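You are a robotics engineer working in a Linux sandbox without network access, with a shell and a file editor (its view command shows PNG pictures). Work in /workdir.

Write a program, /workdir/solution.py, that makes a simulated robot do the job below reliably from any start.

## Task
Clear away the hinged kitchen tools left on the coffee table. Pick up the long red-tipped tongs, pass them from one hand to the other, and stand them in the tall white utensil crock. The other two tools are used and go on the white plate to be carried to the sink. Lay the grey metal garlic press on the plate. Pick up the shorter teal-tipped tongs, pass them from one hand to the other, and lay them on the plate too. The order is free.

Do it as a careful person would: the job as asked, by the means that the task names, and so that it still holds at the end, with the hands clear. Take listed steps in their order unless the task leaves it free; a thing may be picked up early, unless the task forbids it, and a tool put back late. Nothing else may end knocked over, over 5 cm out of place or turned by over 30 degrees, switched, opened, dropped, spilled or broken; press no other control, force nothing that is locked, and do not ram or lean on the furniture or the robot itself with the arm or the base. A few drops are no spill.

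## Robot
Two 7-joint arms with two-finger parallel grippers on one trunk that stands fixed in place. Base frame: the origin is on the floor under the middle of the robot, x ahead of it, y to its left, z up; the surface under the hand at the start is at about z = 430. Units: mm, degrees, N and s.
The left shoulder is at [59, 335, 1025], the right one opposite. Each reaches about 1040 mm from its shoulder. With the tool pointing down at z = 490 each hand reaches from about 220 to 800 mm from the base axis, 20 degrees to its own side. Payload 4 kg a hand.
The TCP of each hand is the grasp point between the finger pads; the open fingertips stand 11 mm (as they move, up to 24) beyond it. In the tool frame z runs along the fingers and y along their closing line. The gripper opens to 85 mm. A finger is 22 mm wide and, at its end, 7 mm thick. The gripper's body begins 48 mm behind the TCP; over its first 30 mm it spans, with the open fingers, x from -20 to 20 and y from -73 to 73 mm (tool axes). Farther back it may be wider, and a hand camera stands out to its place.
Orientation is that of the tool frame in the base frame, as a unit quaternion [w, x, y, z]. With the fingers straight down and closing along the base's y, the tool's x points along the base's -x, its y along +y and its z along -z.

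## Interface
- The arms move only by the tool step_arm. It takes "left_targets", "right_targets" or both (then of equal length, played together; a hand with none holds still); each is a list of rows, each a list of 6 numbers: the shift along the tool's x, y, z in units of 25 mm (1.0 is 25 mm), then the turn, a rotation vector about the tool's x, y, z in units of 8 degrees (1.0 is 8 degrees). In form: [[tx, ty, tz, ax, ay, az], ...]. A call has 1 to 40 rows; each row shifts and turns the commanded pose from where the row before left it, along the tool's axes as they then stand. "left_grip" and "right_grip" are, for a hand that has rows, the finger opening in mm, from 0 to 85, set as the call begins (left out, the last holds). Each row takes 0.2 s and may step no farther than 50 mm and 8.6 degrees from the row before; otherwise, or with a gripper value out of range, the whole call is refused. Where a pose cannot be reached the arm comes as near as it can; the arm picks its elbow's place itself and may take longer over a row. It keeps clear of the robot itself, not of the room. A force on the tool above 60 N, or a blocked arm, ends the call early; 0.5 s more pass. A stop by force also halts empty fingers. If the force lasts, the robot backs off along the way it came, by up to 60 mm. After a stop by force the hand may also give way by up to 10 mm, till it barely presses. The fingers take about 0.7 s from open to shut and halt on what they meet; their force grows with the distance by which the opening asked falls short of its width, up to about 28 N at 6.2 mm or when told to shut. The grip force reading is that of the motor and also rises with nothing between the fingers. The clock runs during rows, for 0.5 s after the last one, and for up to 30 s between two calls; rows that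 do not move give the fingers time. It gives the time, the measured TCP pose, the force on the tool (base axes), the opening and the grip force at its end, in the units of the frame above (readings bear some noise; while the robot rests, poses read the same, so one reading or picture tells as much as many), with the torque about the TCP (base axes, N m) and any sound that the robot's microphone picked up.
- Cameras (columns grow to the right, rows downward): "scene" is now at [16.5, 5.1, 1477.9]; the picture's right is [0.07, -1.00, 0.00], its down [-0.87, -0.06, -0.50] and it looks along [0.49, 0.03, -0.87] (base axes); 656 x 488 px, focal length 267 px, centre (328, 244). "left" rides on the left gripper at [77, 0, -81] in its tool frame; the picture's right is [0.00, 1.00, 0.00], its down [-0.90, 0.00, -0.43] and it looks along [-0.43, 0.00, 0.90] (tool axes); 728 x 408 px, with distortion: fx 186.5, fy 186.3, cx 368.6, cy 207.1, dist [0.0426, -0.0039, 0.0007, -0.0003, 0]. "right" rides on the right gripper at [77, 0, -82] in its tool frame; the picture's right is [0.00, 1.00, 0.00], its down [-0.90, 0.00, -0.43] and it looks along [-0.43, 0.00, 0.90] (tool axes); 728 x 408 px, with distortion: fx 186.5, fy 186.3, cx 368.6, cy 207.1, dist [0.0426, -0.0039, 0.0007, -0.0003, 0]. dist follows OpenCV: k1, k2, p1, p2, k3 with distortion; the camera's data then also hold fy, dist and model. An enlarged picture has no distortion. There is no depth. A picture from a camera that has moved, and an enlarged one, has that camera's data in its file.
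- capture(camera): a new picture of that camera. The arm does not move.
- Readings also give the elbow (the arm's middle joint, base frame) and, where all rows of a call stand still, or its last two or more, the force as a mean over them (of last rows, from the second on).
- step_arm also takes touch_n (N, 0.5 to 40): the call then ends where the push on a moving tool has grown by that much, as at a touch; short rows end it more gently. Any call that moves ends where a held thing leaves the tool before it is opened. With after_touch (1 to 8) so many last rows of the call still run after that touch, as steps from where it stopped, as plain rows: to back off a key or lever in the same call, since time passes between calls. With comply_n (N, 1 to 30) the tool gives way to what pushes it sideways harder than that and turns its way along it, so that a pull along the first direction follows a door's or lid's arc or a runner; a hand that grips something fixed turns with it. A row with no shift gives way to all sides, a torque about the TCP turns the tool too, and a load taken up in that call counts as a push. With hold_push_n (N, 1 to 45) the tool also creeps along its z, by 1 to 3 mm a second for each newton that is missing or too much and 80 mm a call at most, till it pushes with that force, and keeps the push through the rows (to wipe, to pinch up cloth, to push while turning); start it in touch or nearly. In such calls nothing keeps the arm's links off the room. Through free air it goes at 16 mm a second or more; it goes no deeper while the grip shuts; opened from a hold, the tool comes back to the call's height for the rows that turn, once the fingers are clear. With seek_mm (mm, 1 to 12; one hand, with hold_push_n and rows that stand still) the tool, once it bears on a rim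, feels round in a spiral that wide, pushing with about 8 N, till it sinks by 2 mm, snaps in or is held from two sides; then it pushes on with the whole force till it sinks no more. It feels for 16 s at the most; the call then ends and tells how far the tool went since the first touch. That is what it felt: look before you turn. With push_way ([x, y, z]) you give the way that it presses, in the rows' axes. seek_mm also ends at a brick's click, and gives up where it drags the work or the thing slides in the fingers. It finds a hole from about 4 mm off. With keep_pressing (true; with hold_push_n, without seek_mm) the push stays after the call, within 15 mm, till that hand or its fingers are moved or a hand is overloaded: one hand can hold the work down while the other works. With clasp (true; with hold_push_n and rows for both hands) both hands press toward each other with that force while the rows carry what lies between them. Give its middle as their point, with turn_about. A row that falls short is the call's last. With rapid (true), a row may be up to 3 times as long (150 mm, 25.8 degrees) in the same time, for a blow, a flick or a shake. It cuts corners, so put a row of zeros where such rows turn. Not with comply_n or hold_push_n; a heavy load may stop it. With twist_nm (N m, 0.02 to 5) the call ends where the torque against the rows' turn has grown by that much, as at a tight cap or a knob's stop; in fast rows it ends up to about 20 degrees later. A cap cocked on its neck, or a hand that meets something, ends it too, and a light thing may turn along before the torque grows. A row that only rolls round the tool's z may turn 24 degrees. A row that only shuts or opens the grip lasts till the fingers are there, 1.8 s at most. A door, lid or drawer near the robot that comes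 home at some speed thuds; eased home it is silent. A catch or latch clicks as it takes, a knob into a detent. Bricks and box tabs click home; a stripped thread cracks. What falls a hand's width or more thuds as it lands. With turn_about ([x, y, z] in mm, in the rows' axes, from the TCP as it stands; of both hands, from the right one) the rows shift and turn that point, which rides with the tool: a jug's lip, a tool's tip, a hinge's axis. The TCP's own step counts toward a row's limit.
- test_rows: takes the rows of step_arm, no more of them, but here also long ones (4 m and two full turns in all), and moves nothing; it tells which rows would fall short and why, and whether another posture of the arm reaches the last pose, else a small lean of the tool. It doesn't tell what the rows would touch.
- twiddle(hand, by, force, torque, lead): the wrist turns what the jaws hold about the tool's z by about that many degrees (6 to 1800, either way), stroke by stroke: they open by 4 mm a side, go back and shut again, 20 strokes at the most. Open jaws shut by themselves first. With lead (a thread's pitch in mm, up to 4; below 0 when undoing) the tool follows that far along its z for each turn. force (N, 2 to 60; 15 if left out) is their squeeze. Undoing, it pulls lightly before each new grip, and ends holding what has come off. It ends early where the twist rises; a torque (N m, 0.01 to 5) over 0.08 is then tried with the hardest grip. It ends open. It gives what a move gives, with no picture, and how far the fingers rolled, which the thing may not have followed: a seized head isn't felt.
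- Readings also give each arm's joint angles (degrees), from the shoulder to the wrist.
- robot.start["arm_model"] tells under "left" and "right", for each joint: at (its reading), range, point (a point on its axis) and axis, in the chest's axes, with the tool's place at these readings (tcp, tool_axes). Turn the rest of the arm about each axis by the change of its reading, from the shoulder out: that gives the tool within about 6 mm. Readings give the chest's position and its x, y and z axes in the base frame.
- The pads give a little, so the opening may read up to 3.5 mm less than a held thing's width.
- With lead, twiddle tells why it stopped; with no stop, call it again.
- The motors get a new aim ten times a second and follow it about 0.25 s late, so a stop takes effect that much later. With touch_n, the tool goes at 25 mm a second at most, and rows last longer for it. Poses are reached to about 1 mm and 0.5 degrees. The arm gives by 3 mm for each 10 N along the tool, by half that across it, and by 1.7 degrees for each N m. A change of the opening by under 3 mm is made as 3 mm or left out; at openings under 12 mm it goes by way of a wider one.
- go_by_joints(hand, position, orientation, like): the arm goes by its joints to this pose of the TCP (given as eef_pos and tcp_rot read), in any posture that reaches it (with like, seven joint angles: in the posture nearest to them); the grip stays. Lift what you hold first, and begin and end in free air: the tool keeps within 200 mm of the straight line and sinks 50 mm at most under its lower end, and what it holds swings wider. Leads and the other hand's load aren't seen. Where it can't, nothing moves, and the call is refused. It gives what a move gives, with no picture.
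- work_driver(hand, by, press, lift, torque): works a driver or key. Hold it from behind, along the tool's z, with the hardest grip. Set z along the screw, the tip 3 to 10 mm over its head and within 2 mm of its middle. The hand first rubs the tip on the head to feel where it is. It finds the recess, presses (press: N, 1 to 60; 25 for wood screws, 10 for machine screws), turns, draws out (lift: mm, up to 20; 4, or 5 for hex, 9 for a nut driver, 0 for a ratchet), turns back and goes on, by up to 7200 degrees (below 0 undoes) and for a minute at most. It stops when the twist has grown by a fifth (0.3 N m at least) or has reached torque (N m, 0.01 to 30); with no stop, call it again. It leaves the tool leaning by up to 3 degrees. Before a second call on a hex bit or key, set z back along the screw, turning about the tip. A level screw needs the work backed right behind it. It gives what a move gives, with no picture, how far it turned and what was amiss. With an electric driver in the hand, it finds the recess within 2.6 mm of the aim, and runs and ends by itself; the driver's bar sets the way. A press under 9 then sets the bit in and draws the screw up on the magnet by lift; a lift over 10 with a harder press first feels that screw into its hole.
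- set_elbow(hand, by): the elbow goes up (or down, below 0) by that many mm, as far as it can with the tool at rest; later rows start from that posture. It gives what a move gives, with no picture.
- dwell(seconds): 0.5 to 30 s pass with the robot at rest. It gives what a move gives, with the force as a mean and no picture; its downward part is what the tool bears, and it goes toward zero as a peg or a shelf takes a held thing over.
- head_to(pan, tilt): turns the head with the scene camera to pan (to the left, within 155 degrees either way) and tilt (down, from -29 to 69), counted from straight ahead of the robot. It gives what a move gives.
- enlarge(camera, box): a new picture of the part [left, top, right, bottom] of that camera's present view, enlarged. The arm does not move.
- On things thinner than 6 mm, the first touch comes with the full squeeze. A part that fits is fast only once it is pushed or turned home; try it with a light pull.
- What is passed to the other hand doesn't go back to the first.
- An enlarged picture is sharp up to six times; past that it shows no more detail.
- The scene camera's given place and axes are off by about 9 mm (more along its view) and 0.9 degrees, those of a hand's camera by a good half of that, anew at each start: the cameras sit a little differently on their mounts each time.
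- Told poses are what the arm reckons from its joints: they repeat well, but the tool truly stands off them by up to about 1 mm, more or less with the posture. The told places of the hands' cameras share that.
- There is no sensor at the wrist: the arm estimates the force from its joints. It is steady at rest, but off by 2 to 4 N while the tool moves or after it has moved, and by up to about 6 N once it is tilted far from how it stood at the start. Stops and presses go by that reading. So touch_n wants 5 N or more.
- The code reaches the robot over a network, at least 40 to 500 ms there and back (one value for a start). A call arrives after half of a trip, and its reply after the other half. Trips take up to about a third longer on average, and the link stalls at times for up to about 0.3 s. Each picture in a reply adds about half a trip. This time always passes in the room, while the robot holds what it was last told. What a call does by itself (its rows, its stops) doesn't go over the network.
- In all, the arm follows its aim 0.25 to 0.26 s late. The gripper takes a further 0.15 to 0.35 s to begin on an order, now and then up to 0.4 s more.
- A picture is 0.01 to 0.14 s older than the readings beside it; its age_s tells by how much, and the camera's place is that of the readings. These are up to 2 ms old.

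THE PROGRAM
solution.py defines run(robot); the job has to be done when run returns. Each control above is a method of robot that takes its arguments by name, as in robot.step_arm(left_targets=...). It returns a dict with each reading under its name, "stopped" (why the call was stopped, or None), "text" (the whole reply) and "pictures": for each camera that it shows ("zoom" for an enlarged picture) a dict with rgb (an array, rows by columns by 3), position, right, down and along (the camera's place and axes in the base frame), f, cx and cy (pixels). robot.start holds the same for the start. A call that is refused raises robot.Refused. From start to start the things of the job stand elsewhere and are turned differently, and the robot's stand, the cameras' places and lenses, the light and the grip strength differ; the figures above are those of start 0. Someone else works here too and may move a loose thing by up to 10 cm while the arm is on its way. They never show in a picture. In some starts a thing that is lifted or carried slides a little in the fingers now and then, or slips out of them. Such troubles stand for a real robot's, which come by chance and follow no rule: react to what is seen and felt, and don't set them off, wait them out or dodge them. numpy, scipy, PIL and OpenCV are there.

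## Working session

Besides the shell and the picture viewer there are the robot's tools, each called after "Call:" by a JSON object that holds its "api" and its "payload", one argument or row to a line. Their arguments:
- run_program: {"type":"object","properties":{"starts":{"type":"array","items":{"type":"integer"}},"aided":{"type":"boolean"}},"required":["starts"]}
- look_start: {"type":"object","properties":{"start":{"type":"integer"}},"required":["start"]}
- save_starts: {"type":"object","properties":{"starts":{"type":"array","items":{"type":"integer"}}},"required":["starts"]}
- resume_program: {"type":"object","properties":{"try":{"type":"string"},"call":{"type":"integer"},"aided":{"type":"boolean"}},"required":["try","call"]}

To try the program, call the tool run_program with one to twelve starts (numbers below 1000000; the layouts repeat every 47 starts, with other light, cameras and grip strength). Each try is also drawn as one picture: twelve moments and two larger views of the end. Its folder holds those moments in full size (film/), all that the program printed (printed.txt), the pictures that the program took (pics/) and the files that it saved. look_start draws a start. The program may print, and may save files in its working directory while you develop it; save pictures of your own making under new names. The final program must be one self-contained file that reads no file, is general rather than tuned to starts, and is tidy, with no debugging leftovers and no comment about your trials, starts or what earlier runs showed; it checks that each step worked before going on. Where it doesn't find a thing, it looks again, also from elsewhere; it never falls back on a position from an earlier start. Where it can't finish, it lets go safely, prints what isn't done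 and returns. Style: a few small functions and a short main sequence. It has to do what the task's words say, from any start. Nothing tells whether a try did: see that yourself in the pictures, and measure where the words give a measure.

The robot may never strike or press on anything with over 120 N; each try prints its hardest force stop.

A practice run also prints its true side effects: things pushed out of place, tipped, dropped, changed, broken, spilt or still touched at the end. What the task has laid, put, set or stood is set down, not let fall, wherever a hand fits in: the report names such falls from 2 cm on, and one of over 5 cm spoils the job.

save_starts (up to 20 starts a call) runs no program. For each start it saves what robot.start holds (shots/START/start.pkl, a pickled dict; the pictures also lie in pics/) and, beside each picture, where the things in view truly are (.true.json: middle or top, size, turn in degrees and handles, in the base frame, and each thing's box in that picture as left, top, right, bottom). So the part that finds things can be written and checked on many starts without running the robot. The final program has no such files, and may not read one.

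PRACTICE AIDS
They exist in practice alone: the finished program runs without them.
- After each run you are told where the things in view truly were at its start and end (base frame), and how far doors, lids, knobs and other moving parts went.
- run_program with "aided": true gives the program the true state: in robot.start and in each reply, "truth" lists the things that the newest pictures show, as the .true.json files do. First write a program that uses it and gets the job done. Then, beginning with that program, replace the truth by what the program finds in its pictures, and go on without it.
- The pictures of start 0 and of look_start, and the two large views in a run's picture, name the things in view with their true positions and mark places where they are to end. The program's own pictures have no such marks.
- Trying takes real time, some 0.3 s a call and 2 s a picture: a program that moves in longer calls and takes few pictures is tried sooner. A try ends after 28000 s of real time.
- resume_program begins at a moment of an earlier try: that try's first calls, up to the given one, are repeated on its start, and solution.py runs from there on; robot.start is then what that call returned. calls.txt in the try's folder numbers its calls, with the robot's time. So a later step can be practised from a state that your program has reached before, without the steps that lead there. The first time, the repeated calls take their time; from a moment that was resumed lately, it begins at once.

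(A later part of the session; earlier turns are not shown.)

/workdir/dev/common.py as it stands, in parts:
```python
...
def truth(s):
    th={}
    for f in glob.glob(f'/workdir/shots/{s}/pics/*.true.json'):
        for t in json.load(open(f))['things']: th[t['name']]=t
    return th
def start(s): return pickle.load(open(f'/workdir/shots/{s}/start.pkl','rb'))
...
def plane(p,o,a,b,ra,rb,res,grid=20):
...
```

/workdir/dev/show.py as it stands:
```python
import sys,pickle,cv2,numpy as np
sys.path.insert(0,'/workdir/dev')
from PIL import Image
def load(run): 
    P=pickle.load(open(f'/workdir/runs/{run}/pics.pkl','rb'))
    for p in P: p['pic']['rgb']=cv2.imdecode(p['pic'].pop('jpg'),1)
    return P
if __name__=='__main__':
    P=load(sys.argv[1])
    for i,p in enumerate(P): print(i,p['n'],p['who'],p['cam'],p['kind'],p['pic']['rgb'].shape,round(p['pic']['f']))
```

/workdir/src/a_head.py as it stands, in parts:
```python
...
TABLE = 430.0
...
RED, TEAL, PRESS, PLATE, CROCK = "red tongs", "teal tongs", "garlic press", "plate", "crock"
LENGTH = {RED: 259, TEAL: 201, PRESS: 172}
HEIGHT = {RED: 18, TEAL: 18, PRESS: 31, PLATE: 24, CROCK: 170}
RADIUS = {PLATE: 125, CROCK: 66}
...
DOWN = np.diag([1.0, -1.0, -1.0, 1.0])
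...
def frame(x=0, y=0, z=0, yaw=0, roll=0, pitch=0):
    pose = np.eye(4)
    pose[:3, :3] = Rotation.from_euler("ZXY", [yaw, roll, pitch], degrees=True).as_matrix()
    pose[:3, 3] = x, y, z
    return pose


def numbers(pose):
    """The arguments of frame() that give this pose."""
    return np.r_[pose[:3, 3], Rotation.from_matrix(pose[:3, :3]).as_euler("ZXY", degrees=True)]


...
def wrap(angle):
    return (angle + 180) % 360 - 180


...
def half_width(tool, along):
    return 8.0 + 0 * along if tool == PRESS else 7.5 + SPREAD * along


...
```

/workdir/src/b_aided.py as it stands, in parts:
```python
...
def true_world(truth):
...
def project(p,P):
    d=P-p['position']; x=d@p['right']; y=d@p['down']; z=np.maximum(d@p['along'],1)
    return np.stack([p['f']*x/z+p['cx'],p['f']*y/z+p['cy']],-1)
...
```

View /workdir/dev/m.png

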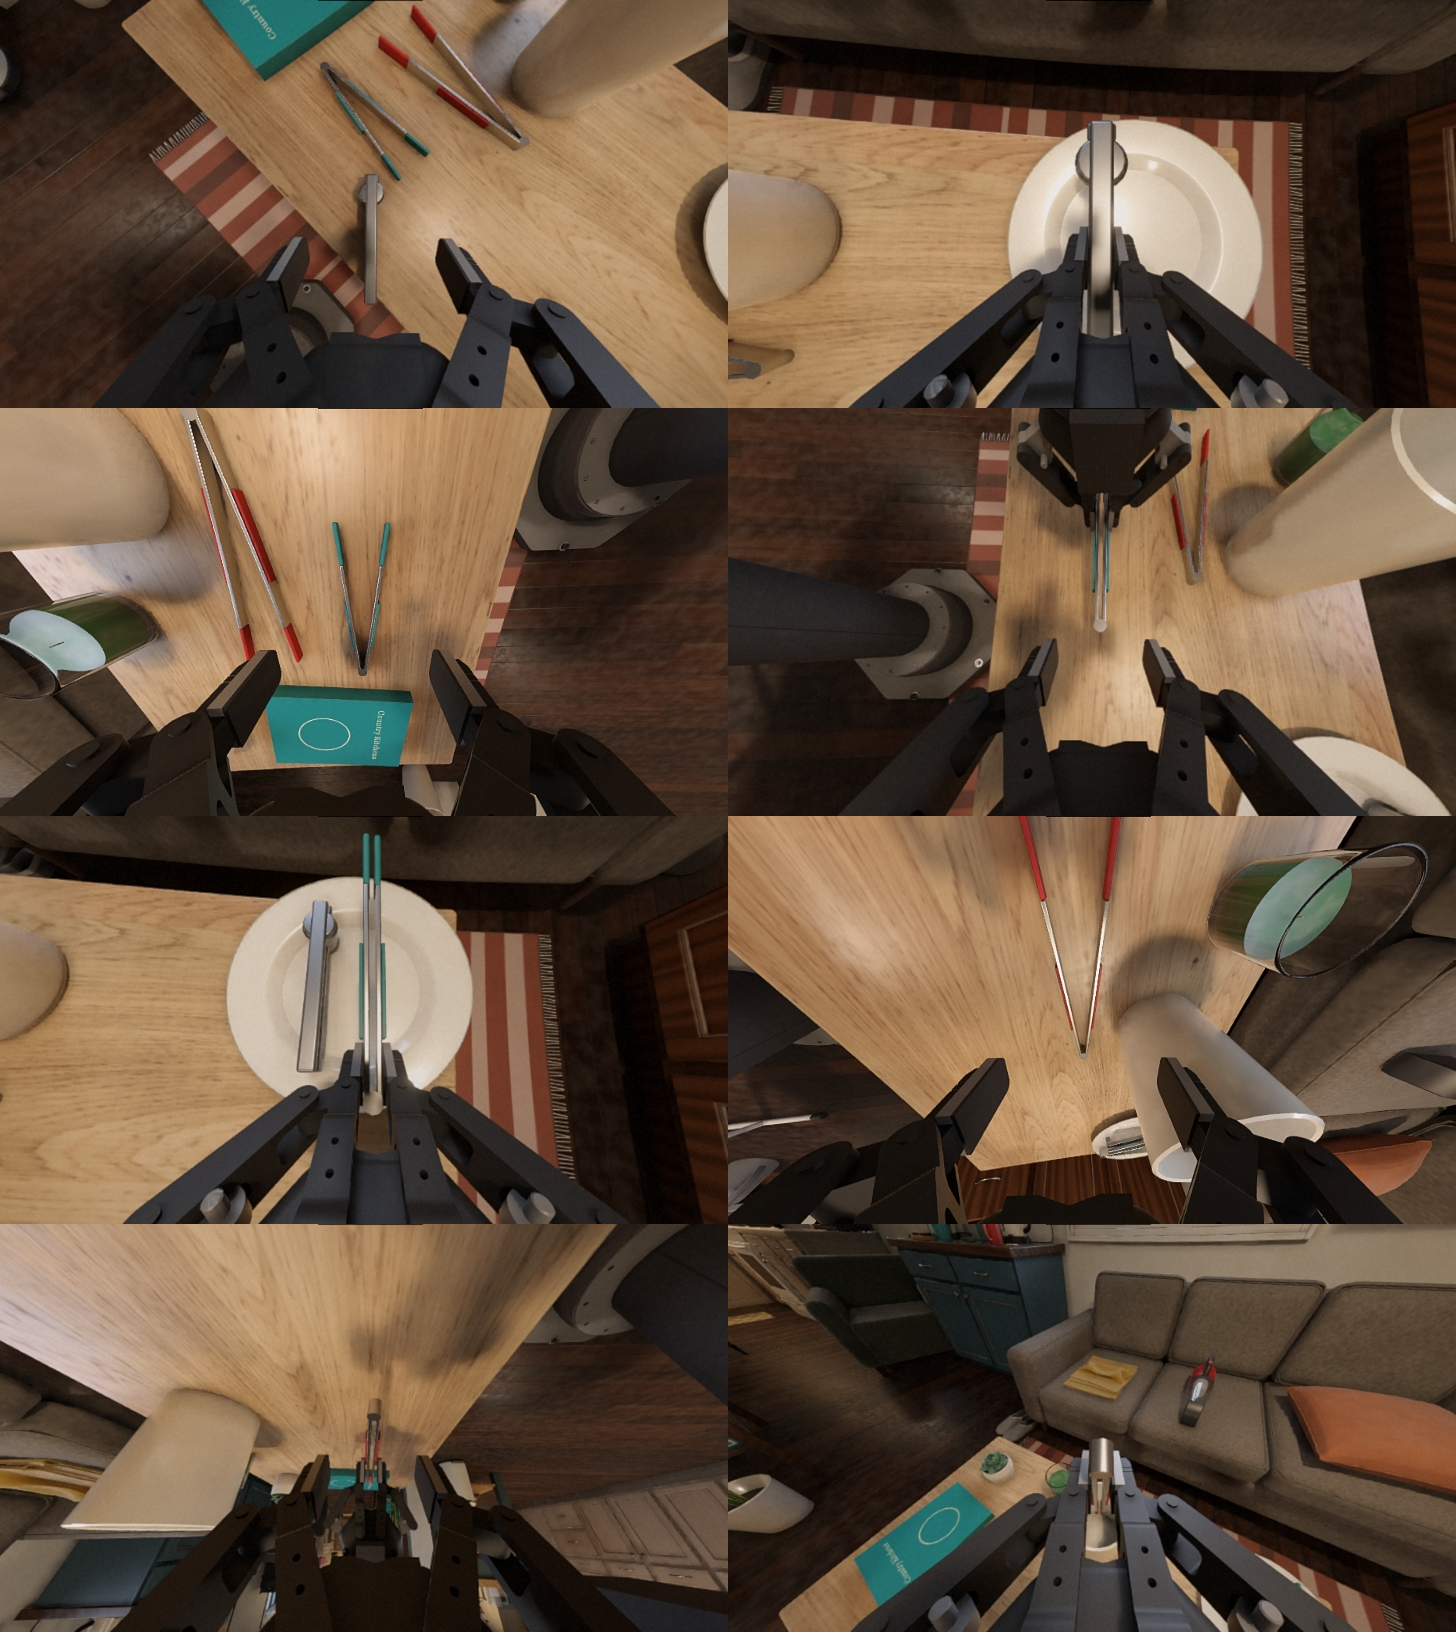

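```bash
cd /workdir && cat > dev/col.py <<'E'
import sys; sys.path.insert(0,'/workdir/dev')
import common,numpy as np
exec(open('/workdir/src/a_head.py').read()); exec(open('/workdir/src/b_aided.py').read())
def samp(p,P):
    uv=common.project(p,P); H,W=p['rgb'].shape[:2]
    if (uv<2).any() or (uv[:,0]>W-3).any() or (uv[:,1]>H-3).any(): return None
    uv=uv.round().astype(int); return p['rgb'][uv[:,1],uv[:,0]].astype(float)
R={}
for s in range(47):
    st=common.start(s); th=common.truth(s); w=true_world(th.values())
    for cam,p in st['pictures'].items():
        g=np.array([(a,b,440) for a in range(-40,41,10) for b in range(-40,41,10)],float)
        items={'plate':g+[*w[PLATE][:2,3],0]}
        bk=[t for n,t in th.items() if n.startswith('book')]
        if bk: items['book']=g+[*bk[0]['centre'][:2],14]
        items['wood']=np.array([(a,b,430) for a in range(520,900,20) for b in range(-100,300,20)],float)
        for k,P in items.items():
            v=samp(p,P)
            if v is not None:
                L=np.log(np.median(v,0)+8); R.setdefault((cam,k),[]).append((L[0]-L[1],L[1]-L[2],np.median(v,0)[1]))
for k,v in sorted(R.items()): print(k,len(v),np.percentile(v,[0,10,50,90,100],axis=0).T.round(2).tolist())
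E
python3 dev/col.py
python3 - <<'E'
import sys; sys.path.insert(0,'/workdir/dev')
from show import *
ims=[]
for r in ['010_start0','010_start6','010_start15']:
    P=load(r); z=[p for p in P if p['kind']=='zoom'][-1]
    ims.append(z['pic']['rgb'])
    z=[p for p in P if p['who'].startswith('moved<stand') and p['kind']=='scene'][-1]
    ims.append(cv2.resize(z['pic']['rgb'][60:304,190:518],None,fx=2,fy=2,interpolation=cv2.INTER_CUBIC))
Image.fromarray(np.vstack([np.hstack(ims[i:i+2]) for i in range(0,6,2)])).save('/workdir/dev/m.png')
E
```

```text
('left', 'book') 7 [[-1.04, -0.99, -0.93, -0.83, -0.76], [-0.02, -0.01, 0.01, 0.02, 0.03], [147.0, 147.6, 151.0, 222.8, 251.0]]
('left', 'plate') 47 [[-0.09, 0.0, 0.04, 0.06, 0.11], [-0.01, 0.04, 0.08, 0.12, 0.13], [185.0, 203.6, 227.0, 252.6, 255.0]]
('left', 'wood') 47 [[0.04, 0.13, 0.17, 0.2, 0.23], [0.17, 0.22, 0.27, 0.31, 0.35], [143.0, 151.6, 167.0, 195.6, 204.0]]
('right', 'book') 7 [[-1.08, -1.07, -1.01, -0.98, -0.96], [-0.01, 0.0, 0.01, 0.04, 0.05], [145.0, 155.8, 167.0, 188.2, 190.0]]
('right', 'plate') 47 [[-0.04, 0.0, 0.03, 0.07, 0.07], [0.0, 0.0, 0.06, 0.1, 0.14], [191.0, 203.8, 233.0, 255.0, 255.0]]
('right', 'wood') 47 [[0.06, 0.15, 0.18, 0.22, 0.25], [0.16, 0.25, 0.29, 0.33, 0.36], [129.5, 140.2, 158.0, 183.8, 198.0]]
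('scene', 'book') 7 [[-1.09, -0.97, -0.84, -0.74, -0.65], [-0.03, -0.03, 0.01, 0.03, 0.05], [132.0, 136.2, 158.0, 191.4, 195.0]]
('scene', 'plate') 47 [[-0.01, 0.01, 0.05, 0.08, 0.1], [0.03, 0.06, 0.09, 0.13, 0.14], [152.0, 195.2, 222.0, 242.4, 255.0]]
('scene', 'wood') 47 [[0.11, 0.14, 0.18, 0.22, 0.24], [0.14, 0.21, 0.27, 0.32, 0.33], [128.0, 138.3, 157.0, 180.4, 199.0]]
```

View /workdir/dev/m.png

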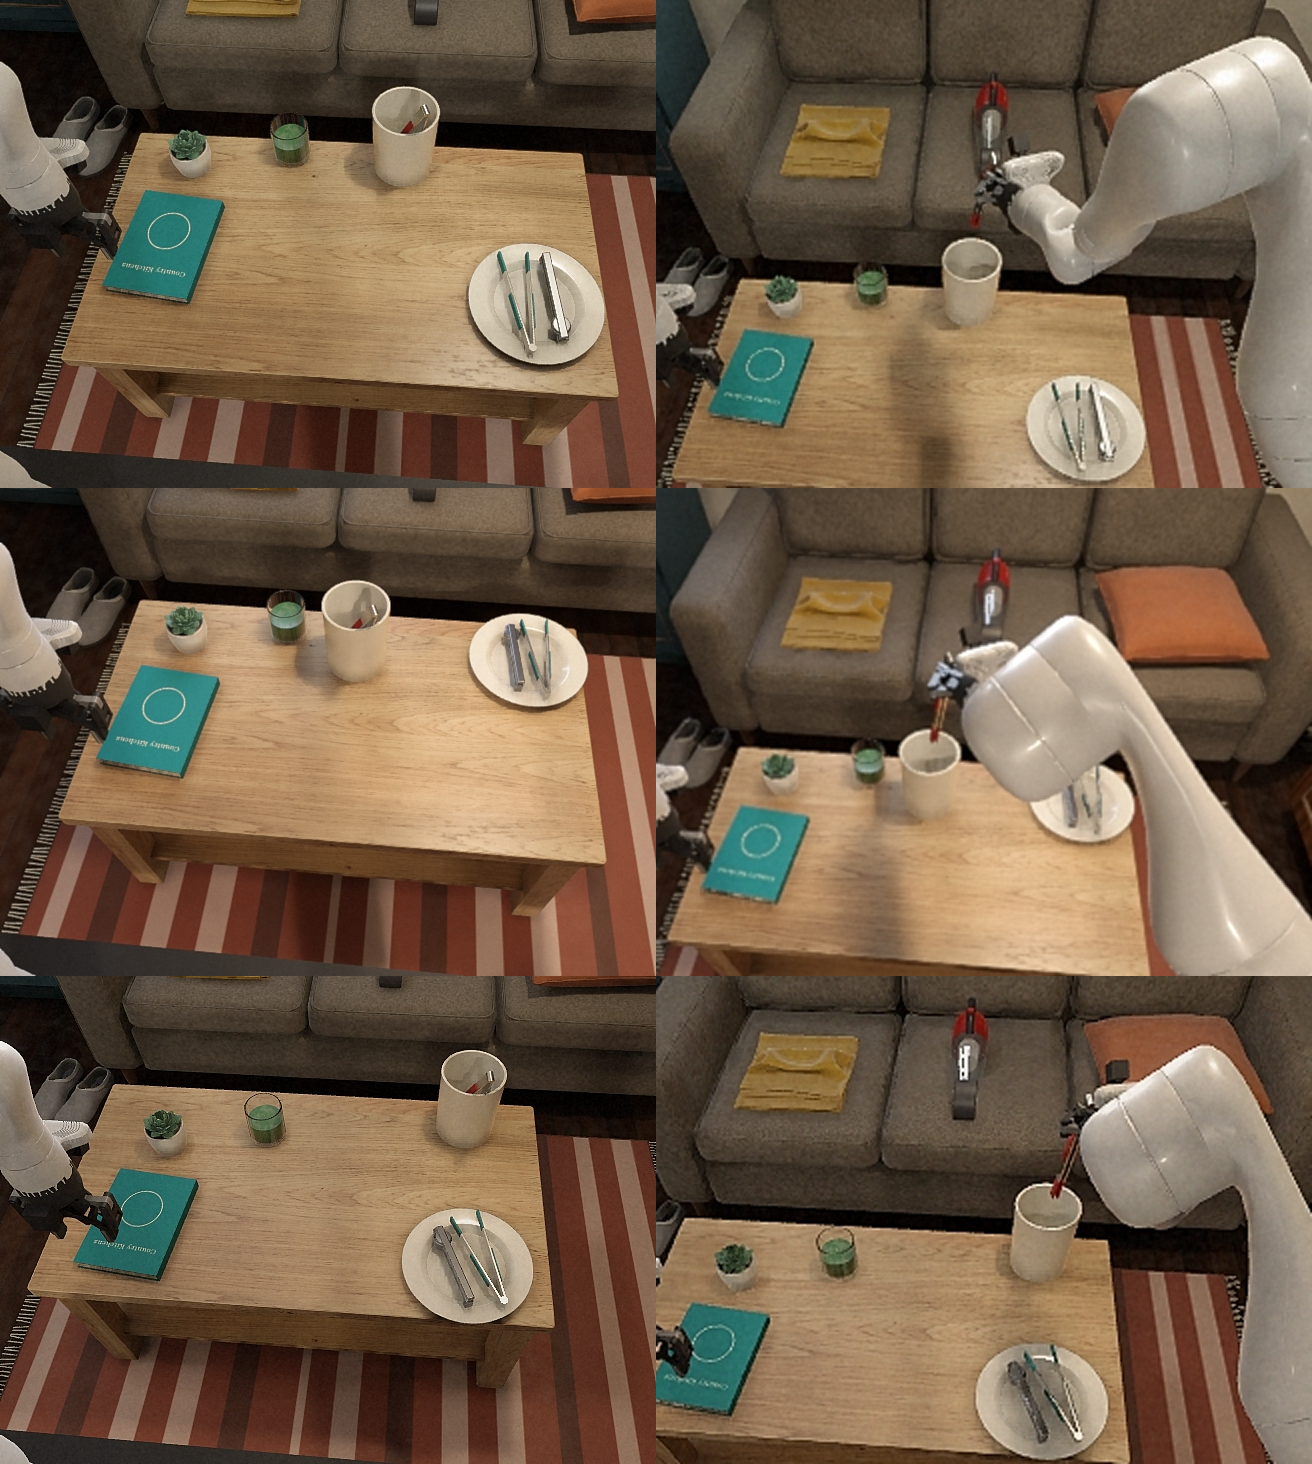

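```bash
cd /workdir && cat > src/b_see.py <<'E'


# ---------------------------------------------------------------- finding things in pictures

CELL = 2.0  # of a picture laid flat on a plane
SLEEVE = {RED: 203, TEAL: 157}  # where the coloured tips begin
PAD = {RED: (52, 142), TEAL: (41, 111)}  # the coloured pads on the outside of the arms
SEEN_AT = {RED: 9, TEAL: 9, PRESS: 25, PLATE: 23, CROCK: 170}  # the height of the outline


def project(picture, points):
    offset = points - picture["position"]
    depth = np.maximum(offset @ picture["along"], 1)
    x, y = offset @ picture["right"] / depth, offset @ picture["down"] / depth
    k1, k2 = picture.get("dist", (0, 0))[:2]
    square = np.minimum(x * x + y * y, 8)
    scale = picture["f"] * (1 + k1 * square + k2 * square ** 2)
    return np.stack([x * scale + picture["cx"], y * scale + picture["cy"]], axis=-1)


def cells(half_x, half_y):
    return np.meshgrid(*(CELL * np.arange(-(half // CELL), half // CELL + 1) for half in (half_x, half_y)))


def flatten(picture, plane, half_x, half_y):
    """The picture laid on the x-y plane of a frame, and where that plane is in view."""
    x, y = cells(half_x, half_y)
    pixels = project(picture, np.dstack([x, y]) @ plane[:3, :2].T + plane[:3, 3]).astype(np.float32)
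    in_view = ((pixels >= 0) & (pixels < picture["rgb"].shape[1::-1])).all(axis=2)
    return cv2.remap(picture["rgb"], pixels, None, cv2.INTER_LINEAR, borderMode=cv2.BORDER_REPLICATE), in_view


def tones(rgb):
    """Redness, yellowness and brightness, as logarithms."""
    r, g, b = np.log(rgb.astype(np.float32) + 12).transpose(2, 0, 1)
    return r - g, g - b, (r + g + b) / 3


def cues(name, rgb):
    """Maps from 0 to 1 of what sets a thing apart from its surroundings."""
    if name in RADIUS:
        blue = np.log(rgb[..., 2].astype(np.float32) + 12)
        return [np.clip(0.5 + (blue - cv2.GaussianBlur(blue, (0, 0), 4)) / 0.12, 0, 1)]
    red, yellow, bright = tones(rgb)
    redder, yellower, brighter = np.subtract((red, yellow, bright), tones(cv2.medianBlur(rgb, 35)))
    odd = np.clip(np.sqrt(redder ** 2 + yellower ** 2 + (brighter / 2.5) ** 2) / 0.1 - 0.5, 0, 1)
    if name == PRESS:
        return [odd * np.clip(3 - 12 * np.hypot(red, yellow), 0, 1)]
    colour = np.minimum(redder - 0.1, red - yellow - 0.2) if name == RED else np.minimum(-redder - 0.1, -red)
    return [np.clip(colour / 0.25, 0, 1), odd]


def pattern(name, x, y):
    """For each cue, where it must show and where it must not, around a thing's middle."""
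    if name in RADIUS:
        out = np.hypot(x, y) - RADIUS[name]
        if name == PLATE:
            return [(abs(out + 5) < 3, abs(out - 5) < 3)]
        return [(abs(out + 2.5) < 2, abs(abs(out + 2.5) - 8) < 2)]
    beyond, along = abs(x) - LENGTH[name] / 2, x + LENGTH[name] / 2
    if name == PRESS:
        out = np.minimum(np.maximum(abs(y) - 7, beyond), np.hypot(along - 26, y) - 13)
        return [(out < 0, (abs(out - 15) < 3) | (abs(beyond - 7) < 5) & (abs(y) < 8))]
    aside = abs(abs(y) - half_width(name, along) + 3)
    arms, ends = (aside < 3) & (beyond < 0), (aside < 4) & (abs(beyond - 14) < 10)
    around = (abs(aside - 15) < 2) & (beyond < 0)
    sleeves = arms & (along > SLEEVE[name])
    return [(sleeves, (around | ends | arms & ~sleeves) & (along > PAD[name][1] + 10)), (arms, around | ends)]


def match(picture, name, plane, half_x, half_y, turns, pattern=pattern):
    """The best fit on a plane, within a range around its origin: (score, pose of the middle)."""
    size = RADIUS.get(name, LENGTH.get(name, 0) / 2) + 24
    x, y = cells(size, size)
    rgb, in_view = flatten(picture, plane, half_x + x.max(), half_y + x.max())
    seen = np.dstack([(cue - 0.5) * in_view for cue in cues(name, rgb)]).astype(np.float32)
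    best = -np.inf, None
    for turn in turns:
        c, s = np.cos(np.radians(turn)), np.sin(np.radians(turn))
        weights = np.dstack([yes / yes.sum() - no / no.sum() for yes, no in pattern(name, c * x + s * y, c * y - s * x)])
        scores = cv2.matchTemplate(seen, weights.astype(np.float32) / seen.shape[2], cv2.TM_CCORR)
        _, score, _, spot = cv2.minMaxLoc(cv2.GaussianBlur(scores, (0, 0), 1))
        if score > best[0]:
            best = score, plane @ frame(*CELL * (spot - np.array(scores.shape[::-1]) // 2), yaw=turn)
    return best
E
cat > dev/ev.py <<'E'
import sys,time,glob,os; sys.path.insert(0,'/workdir/dev')
from show import load
exec(open('/workdir/src/a_head.py').read()); exec(open('/workdir/src/b_aided.py').read().split('def survey')[0]); exec(open('/workdir/src/b_see.py').read())
def mid(n,T): return T@frame(LENGTH.get(n,0)/2)
for run in sys.argv[1:]:
    for i,p in enumerate(load(run)):
        if p['kind']!='zoom': continue
        w=true_world(p['truth']); out=f'{run[4:]:8s}{i:3d}'; t0=time.time()
        for n in HEIGHT:
            sc,T=match(p['pic'],n,frame(690,100,TABLE+SEEN_AT[n]),340,500,range(0,360,4) if n in LENGTH else [0])
            if n in w and w[n][2,3]<500:
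                e=numbers(T)-numbers(mid(n,w[n])); out+=f' |{n[:3]} {sc:.2f} {e[0]:4.0f}{e[1]:4.0f}'+(f'{wrap(e[3]):5.0f}' if n in LENGTH else '')
            else: out+=f' |{n[:3]} {sc:.2f} absent       '
        print(out,round(time.time()-t0))
E
python3 dev/ev.py 010_start0 010_start6 010_start7 010_start14 010_start15 010_start35
```

```text
start0    1 |red 0.66   16  -1    3 |tea 0.61   15 -10   -0 |gar 0.85   20  -8    1 |pla 0.86   21 -12 |cro 0.58   22  -4 2
start0    4 |red 0.66   16  -1    3 |tea 0.63   15 -10   -0 |gar 0.86   21 -10   -1 |pla 0.86   21 -12 |cro 0.58   22  -4 2
start0    9 |red 0.66   16  -1    3 |tea 0.63   17 -10   -0 |gar 0.72   17  -9    1 |pla 0.86   21 -12 |cro 0.57   22  -4 2
start0   12 |red 0.66   16  -1    3 |tea 0.64   16  -9    0 |gar 0.72   19  -9    1 |pla 0.86   21 -12 |cro 0.58   22  -4 2
start0   18 |red 0.66   16  -1    3 |tea 0.62   35 -13   -2 |gar 0.73   17  -9    1 |pla 0.85   21 -12 |cro 0.58   22  -4 2
start0   21 |red 0.90   15  -6    1 |tea 0.62   35 -13   -2 |gar 0.73   17  -9    1 |pla 0.85   21 -12 |cro 0.58   22  -4 2
start0   27 |red 0.22 absent        |tea 0.63   35 -13   -2 |gar 0.73   17 -11    1 |pla 0.85   21 -12 |cro 0.54   20  -6 2
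start6    1 |red 0.82   20   5    2 |tea 0.76   14   8    0 |gar 0.92   12   3   -2 |pla 0.68   17   0 |cro 0.61   17   4 2
start6    6 |red 0.83   20   5    2 |tea 0.78   14   8    0 |gar 0.93   21   1   -3 |pla 0.68   17   0 |cro 0.61   17   4 2
start6   12 |red 0.82   20   5    2 |tea 0.45   37  -7    0 |gar 0.58   19   1   -3 |pla 0.68   17   0 |cro 0.61   17   4 2
start6   18 |red 0.25 absent        |tea 0.45   37  -7    0 |gar 0.58   19   3   -3 |pla 0.68   17   0 |cro 0.55   17   2 2
start7    1 |red 0.81   -9   4    2 |tea 0.81  -14   2   -1 |gar 0.83  -10   8    2 |pla 0.89  -11   8 |cro 0.66  -12   8 2
start7    6 |red 0.80   -9   4    2 |tea 0.82  -14   2   -1 |gar 0.59   -9  11    2 |pla 0.89  -11   8 |cro 0.66  -12   8 2
start7    9 |red 0.87  -13   4   -1 |tea 0.82  -13   1    1 |gar 0.60   -9  11    2 |pla 0.89  -11   8 |cro 0.66  -12   8 2
start7   15 |red 0.87  -13   4   -1 |tea 0.41  -71 359  102 |gar 0.54   -6   9    2 |pla 0.89  -11   8 |cro 0.66  -12   8 2
start7   21 |red 0.23 absent        |tea 0.35 -137 783   22 |gar 0.53   -6   9    2 |pla 0.89  -11   8 |cro 0.59  -12   8 2
start14   1 |red 0.85  -20 -15    2 |tea 0.81  -18 -20    0 |gar 0.84  -16  -7    0 |pla 0.74  -11  -5 |cro 0.44  -25  -6 2
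start14   6 |red 0.86  -20 -15    2 |tea 0.80  -18 -20    0 |gar 0.81  -10  -7   -1 |pla 0.74  -11  -5 |cro 0.45  -25  -6 2
start14  12 |red 0.86  -20 -15    2 |tea 0.55    4 -11    2 |gar 0.44  -14  -3    3 |pla 0.72  -11  -5 |cro 0.44  -25  -6 2
start14  15 |red 0.83  -18 -11   -1 |tea 0.56    4 -11    2 |gar 0.42  -14  -5    3 |pla 0.72  -11  -5 |cro 0.44  -25  -6 2
start14  21 |red 0.22 absent        |tea 0.56    4 -13    2 |gar 0.44   96 -47  -97 |pla 0.72  -11  -5 |cro 0.46  -27  -8 2
start15   1 |red 0.89   -7 -17    2 |tea 0.68   -7 -15    1 |gar 0.86   -7  -9   -1 |pla 0.85   -5 -12 |cro 0.54   -8  -9 2
start15   6 |red 0.89   -7 -17    2 |tea 0.69   -7 -15    1 |gar 0.56   -8 -10    0 |pla 0.85   -5 -12 |cro 0.53   -8  -9 2
start15  12 |red 0.89   -7 -17    2 |tea 0.58    7 -15    0 |gar 0.44   32 698   44 |pla 0.83   -5 -12 |cro 0.53   -8  -9 2
start15  18 |red 0.22 absent        |tea 0.59    7 -15    0 |gar 0.43  106 -26   72 |pla 0.84   -5 -12 |cro 0.51   -8  -9 2
start35   1 |red 0.58  -24  16    1 |tea 0.75  -24  17    2 |gar 0.90  -18  15   -1 |pla 0.83  -20  14 |cro 0.60  -19  17 2
start35   4 |red 0.57  -24  16    1 |tea 0.75  -24  17    2 |gar 0.94  -19  17    1 |pla 0.83  -18  14 |cro 0.59  -19  17 2
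start35   9 |red 0.57  -24  16    1 |tea 0.75  -24  17    2 |gar 0.63  -22  18    1 |pla 0.84  -20  14 |cro 0.59  -19  17 2
start35  15 |red 0.57  -24  16    1 |tea 0.50   -6   8    1 |gar 0.67  -24  18    1 |pla 0.83  -20  14 |cro 0.59  -19  17 2
start35  22 |red 0.22 absent        |tea 0.49   -6   8    1 |gar 0.66  -22  18    1 |pla 0.84  -20  14 |cro 0.57  -19  17 2
```

```bash
cd /workdir && cat > dev/cue.py <<'E'
import sys,time,glob,os; sys.path.insert(0,'/workdir/dev')
from show import load
from PIL import Image
exec(open('/workdir/src/a_head.py').read()); exec(open('/workdir/src/b_aided.py').read().split('def survey')[0]); exec(open('/workdir/src/b_see.py').read())
rows=[]
for a in sys.argv[2:]:
    run,i=a.split(':'); p=load(run)[int(i)]; w=true_world(p['truth']); n={'p':PLATE,'r':RED,'t':TEAL,'g':PRESS,'c':CROCK}[sys.argv[1]]
    c=w[n]@frame(LENGTH.get(n,0)/2)
    rgb,iv=flatten(p['pic'],frame(c[0,3],c[1,3],TABLE+SEEN_AT[n],-90)@DOWN,230,180)
    g=lambda m:np.dstack([m*255]*3).astype(np.uint8)
    rows.append(np.hstack([rgb,g(cues(RED if n==RED else TEAL,rgb)[0]),g(cues(TEAL,rgb)[1]),g(cues(PRESS,rgb)[0]),g(cues(PLATE,rgb)[0])]))
im=np.vstack(rows); Image.fromarray(cv2.resize(im,None,fx=1.3,fy=1.3)).save('/workdir/dev/m.png')
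E
python3 dev/cue.py p 010_start6:18 010_start7:21 010_start14:21 010_start15:18 010_start35:22 010_start6:9
```

```text
(no output)
```

View /workdir/dev/m.png

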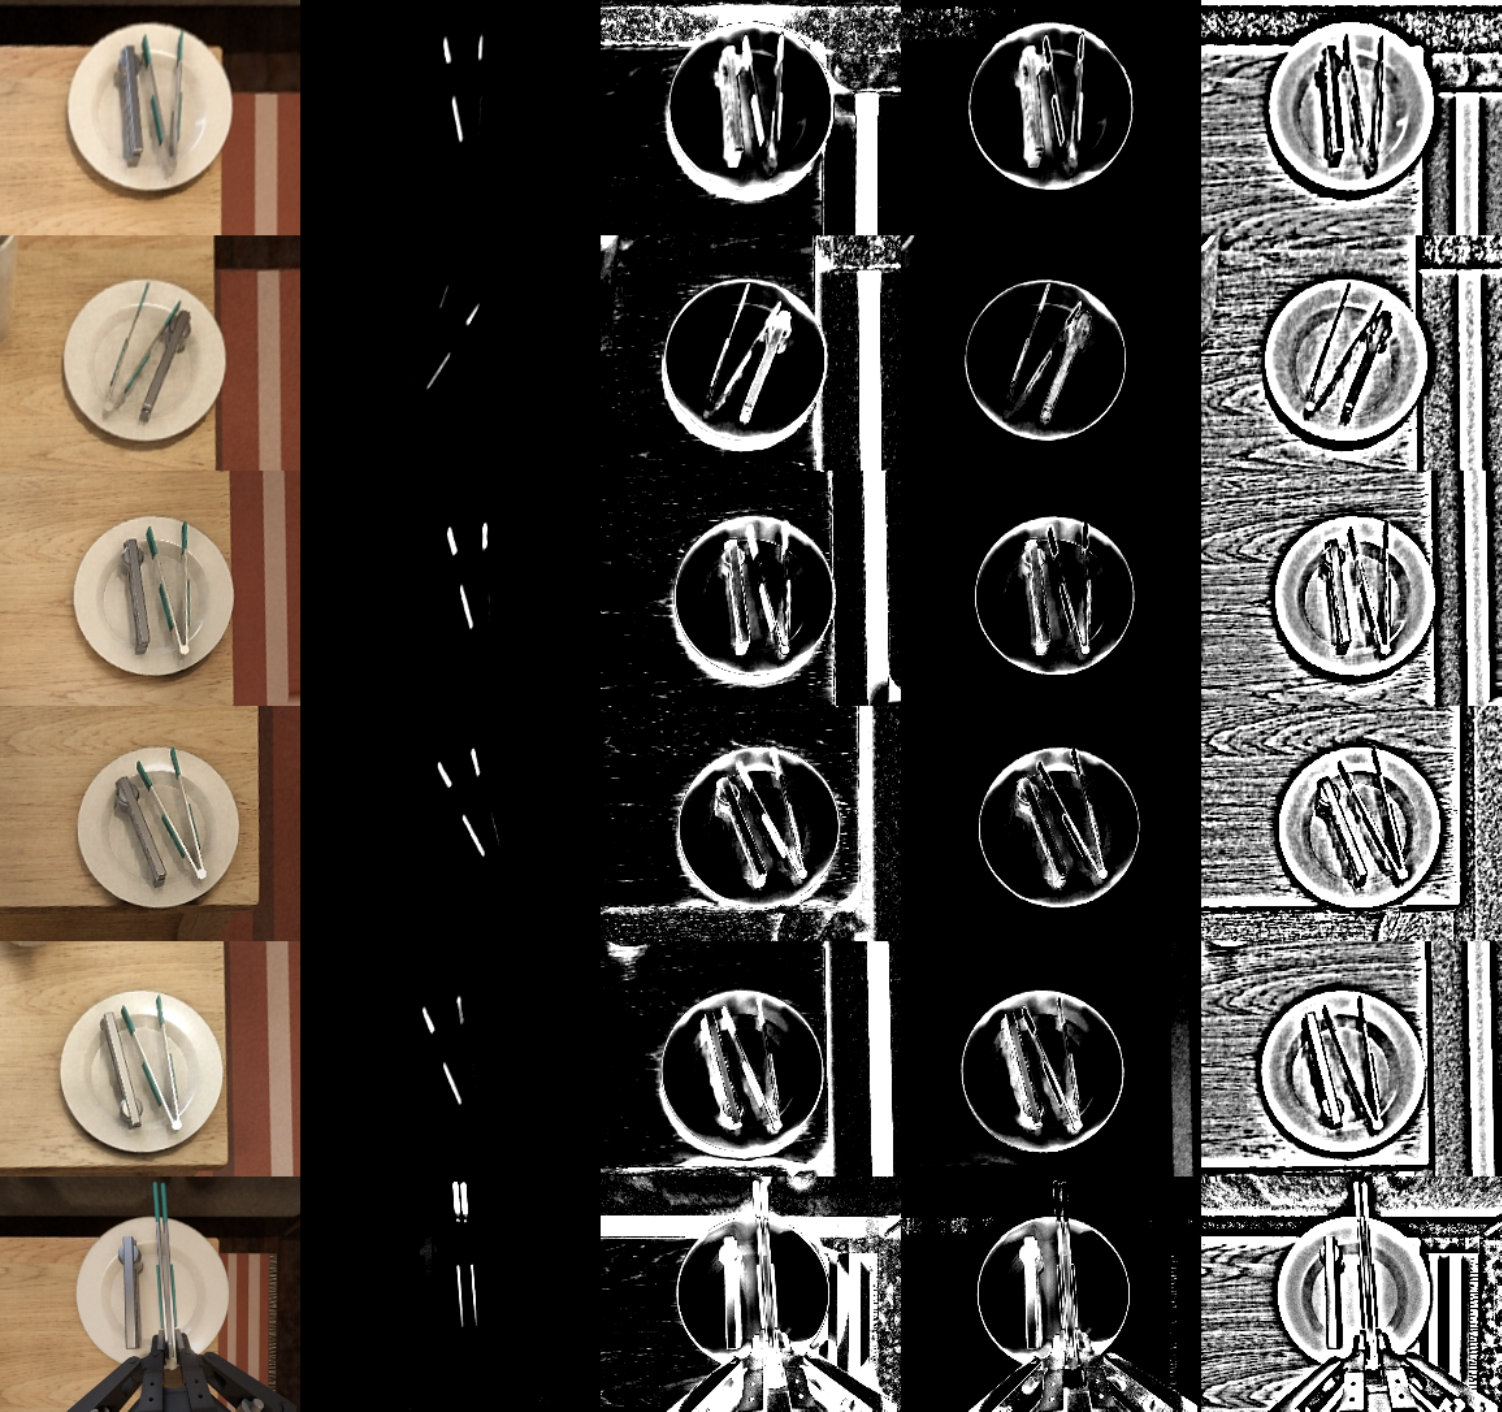

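```bash
cd /workdir && cat > dev/cl.py <<'E'
import sys,time,glob,os; sys.path.insert(0,'/workdir/dev')
from show import load
from PIL import Image
exec(open('/workdir/src/a_head.py').read()); exec(open('/workdir/src/b_aided.py').read().split('def survey')[0]); exec(open('/workdir/src/b_see.py').read())
rows=[]
for run in sys.argv[1:]:
    p=[p for p in load(run) if p['kind']=='zoom'][0]; w=true_world(p['truth'])
    sc,T=match(p['pic'],CROCK,frame(690,100,600),340,500,[0]); off=w[CROCK][:3,3]-T[:3,3]; off[2]=0
    pic=dict(p['pic']); pic['position']=pic['position']+off
    P=frame(880,350,TABLE+30,-90)@DOWN
    rgb,iv=flatten(pic,P,320,220); red,yel,br=tones(rgb)
    m=cv2.morphologyEx((cv2.GaussianBlur(red,(0,0),2)<-0.08).astype(np.uint8),cv2.MORPH_OPEN,np.ones((11,11)))
    rgb=rgb.copy(); cv2.drawContours(rgb,cv2.findContours(m,0,1)[0],-1,(255,0,255))
    for t in p['truth']:
        if t['name'] in('jar candle','succulent'):
            q=(np.linalg.inv(P)@[*t['centre'],1])[:2]/2+(160,110); cv2.circle(rgb,tuple(int(v) for v in q),int(t['size'][0]/4),(255,255,0))
    rows.append(rgb)
Image.fromarray(cv2.resize(np.vstack([np.hstack(rows[i:i+3]) for i in (0,3)]),None,fx=1.5,fy=1.5)).save('/workdir/dev/m.png')
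E
python3 dev/cl.py 010_start0 010_start6 010_start7 010_start14 010_start21 010_start35
python3 - <<'E'
import sys; sys.path.insert(0,'/workdir/dev')
import common,numpy as np
R={}
for s in range(47):
    for n,t in common.truth(s).items():
        R.setdefault(n,[]).append(t['centre'][:2])
for n,v in R.items(): print(n,len(v),np.min(v,0),np.max(v,0))
E
```

```text
kitchen tongs 47 [565. 117.] [794. 330.]
utensil crock 47 [ 763. -213.] [950. 248.]
garlic press 47 [ 429. -202.] [868. 226.]
serving plate 47 [ 520. -295.] [ 869. -131.]
pastry tongs 47 [416. -49.] [729. 334.]
kitchen tongs arm 8 [547. 179.] [771. 284.]
pastry tongs arm 11 [474.  52.] [700. 321.]
garlic press lever 14 [ 469. -213.] [719. 243.]
book Country Kitchens 7 [562. 460.] [695. 560.]
jar candle 3 [777. 240.] [900. 245.]
succulent 4 [772. 452.] [869. 550.]
```

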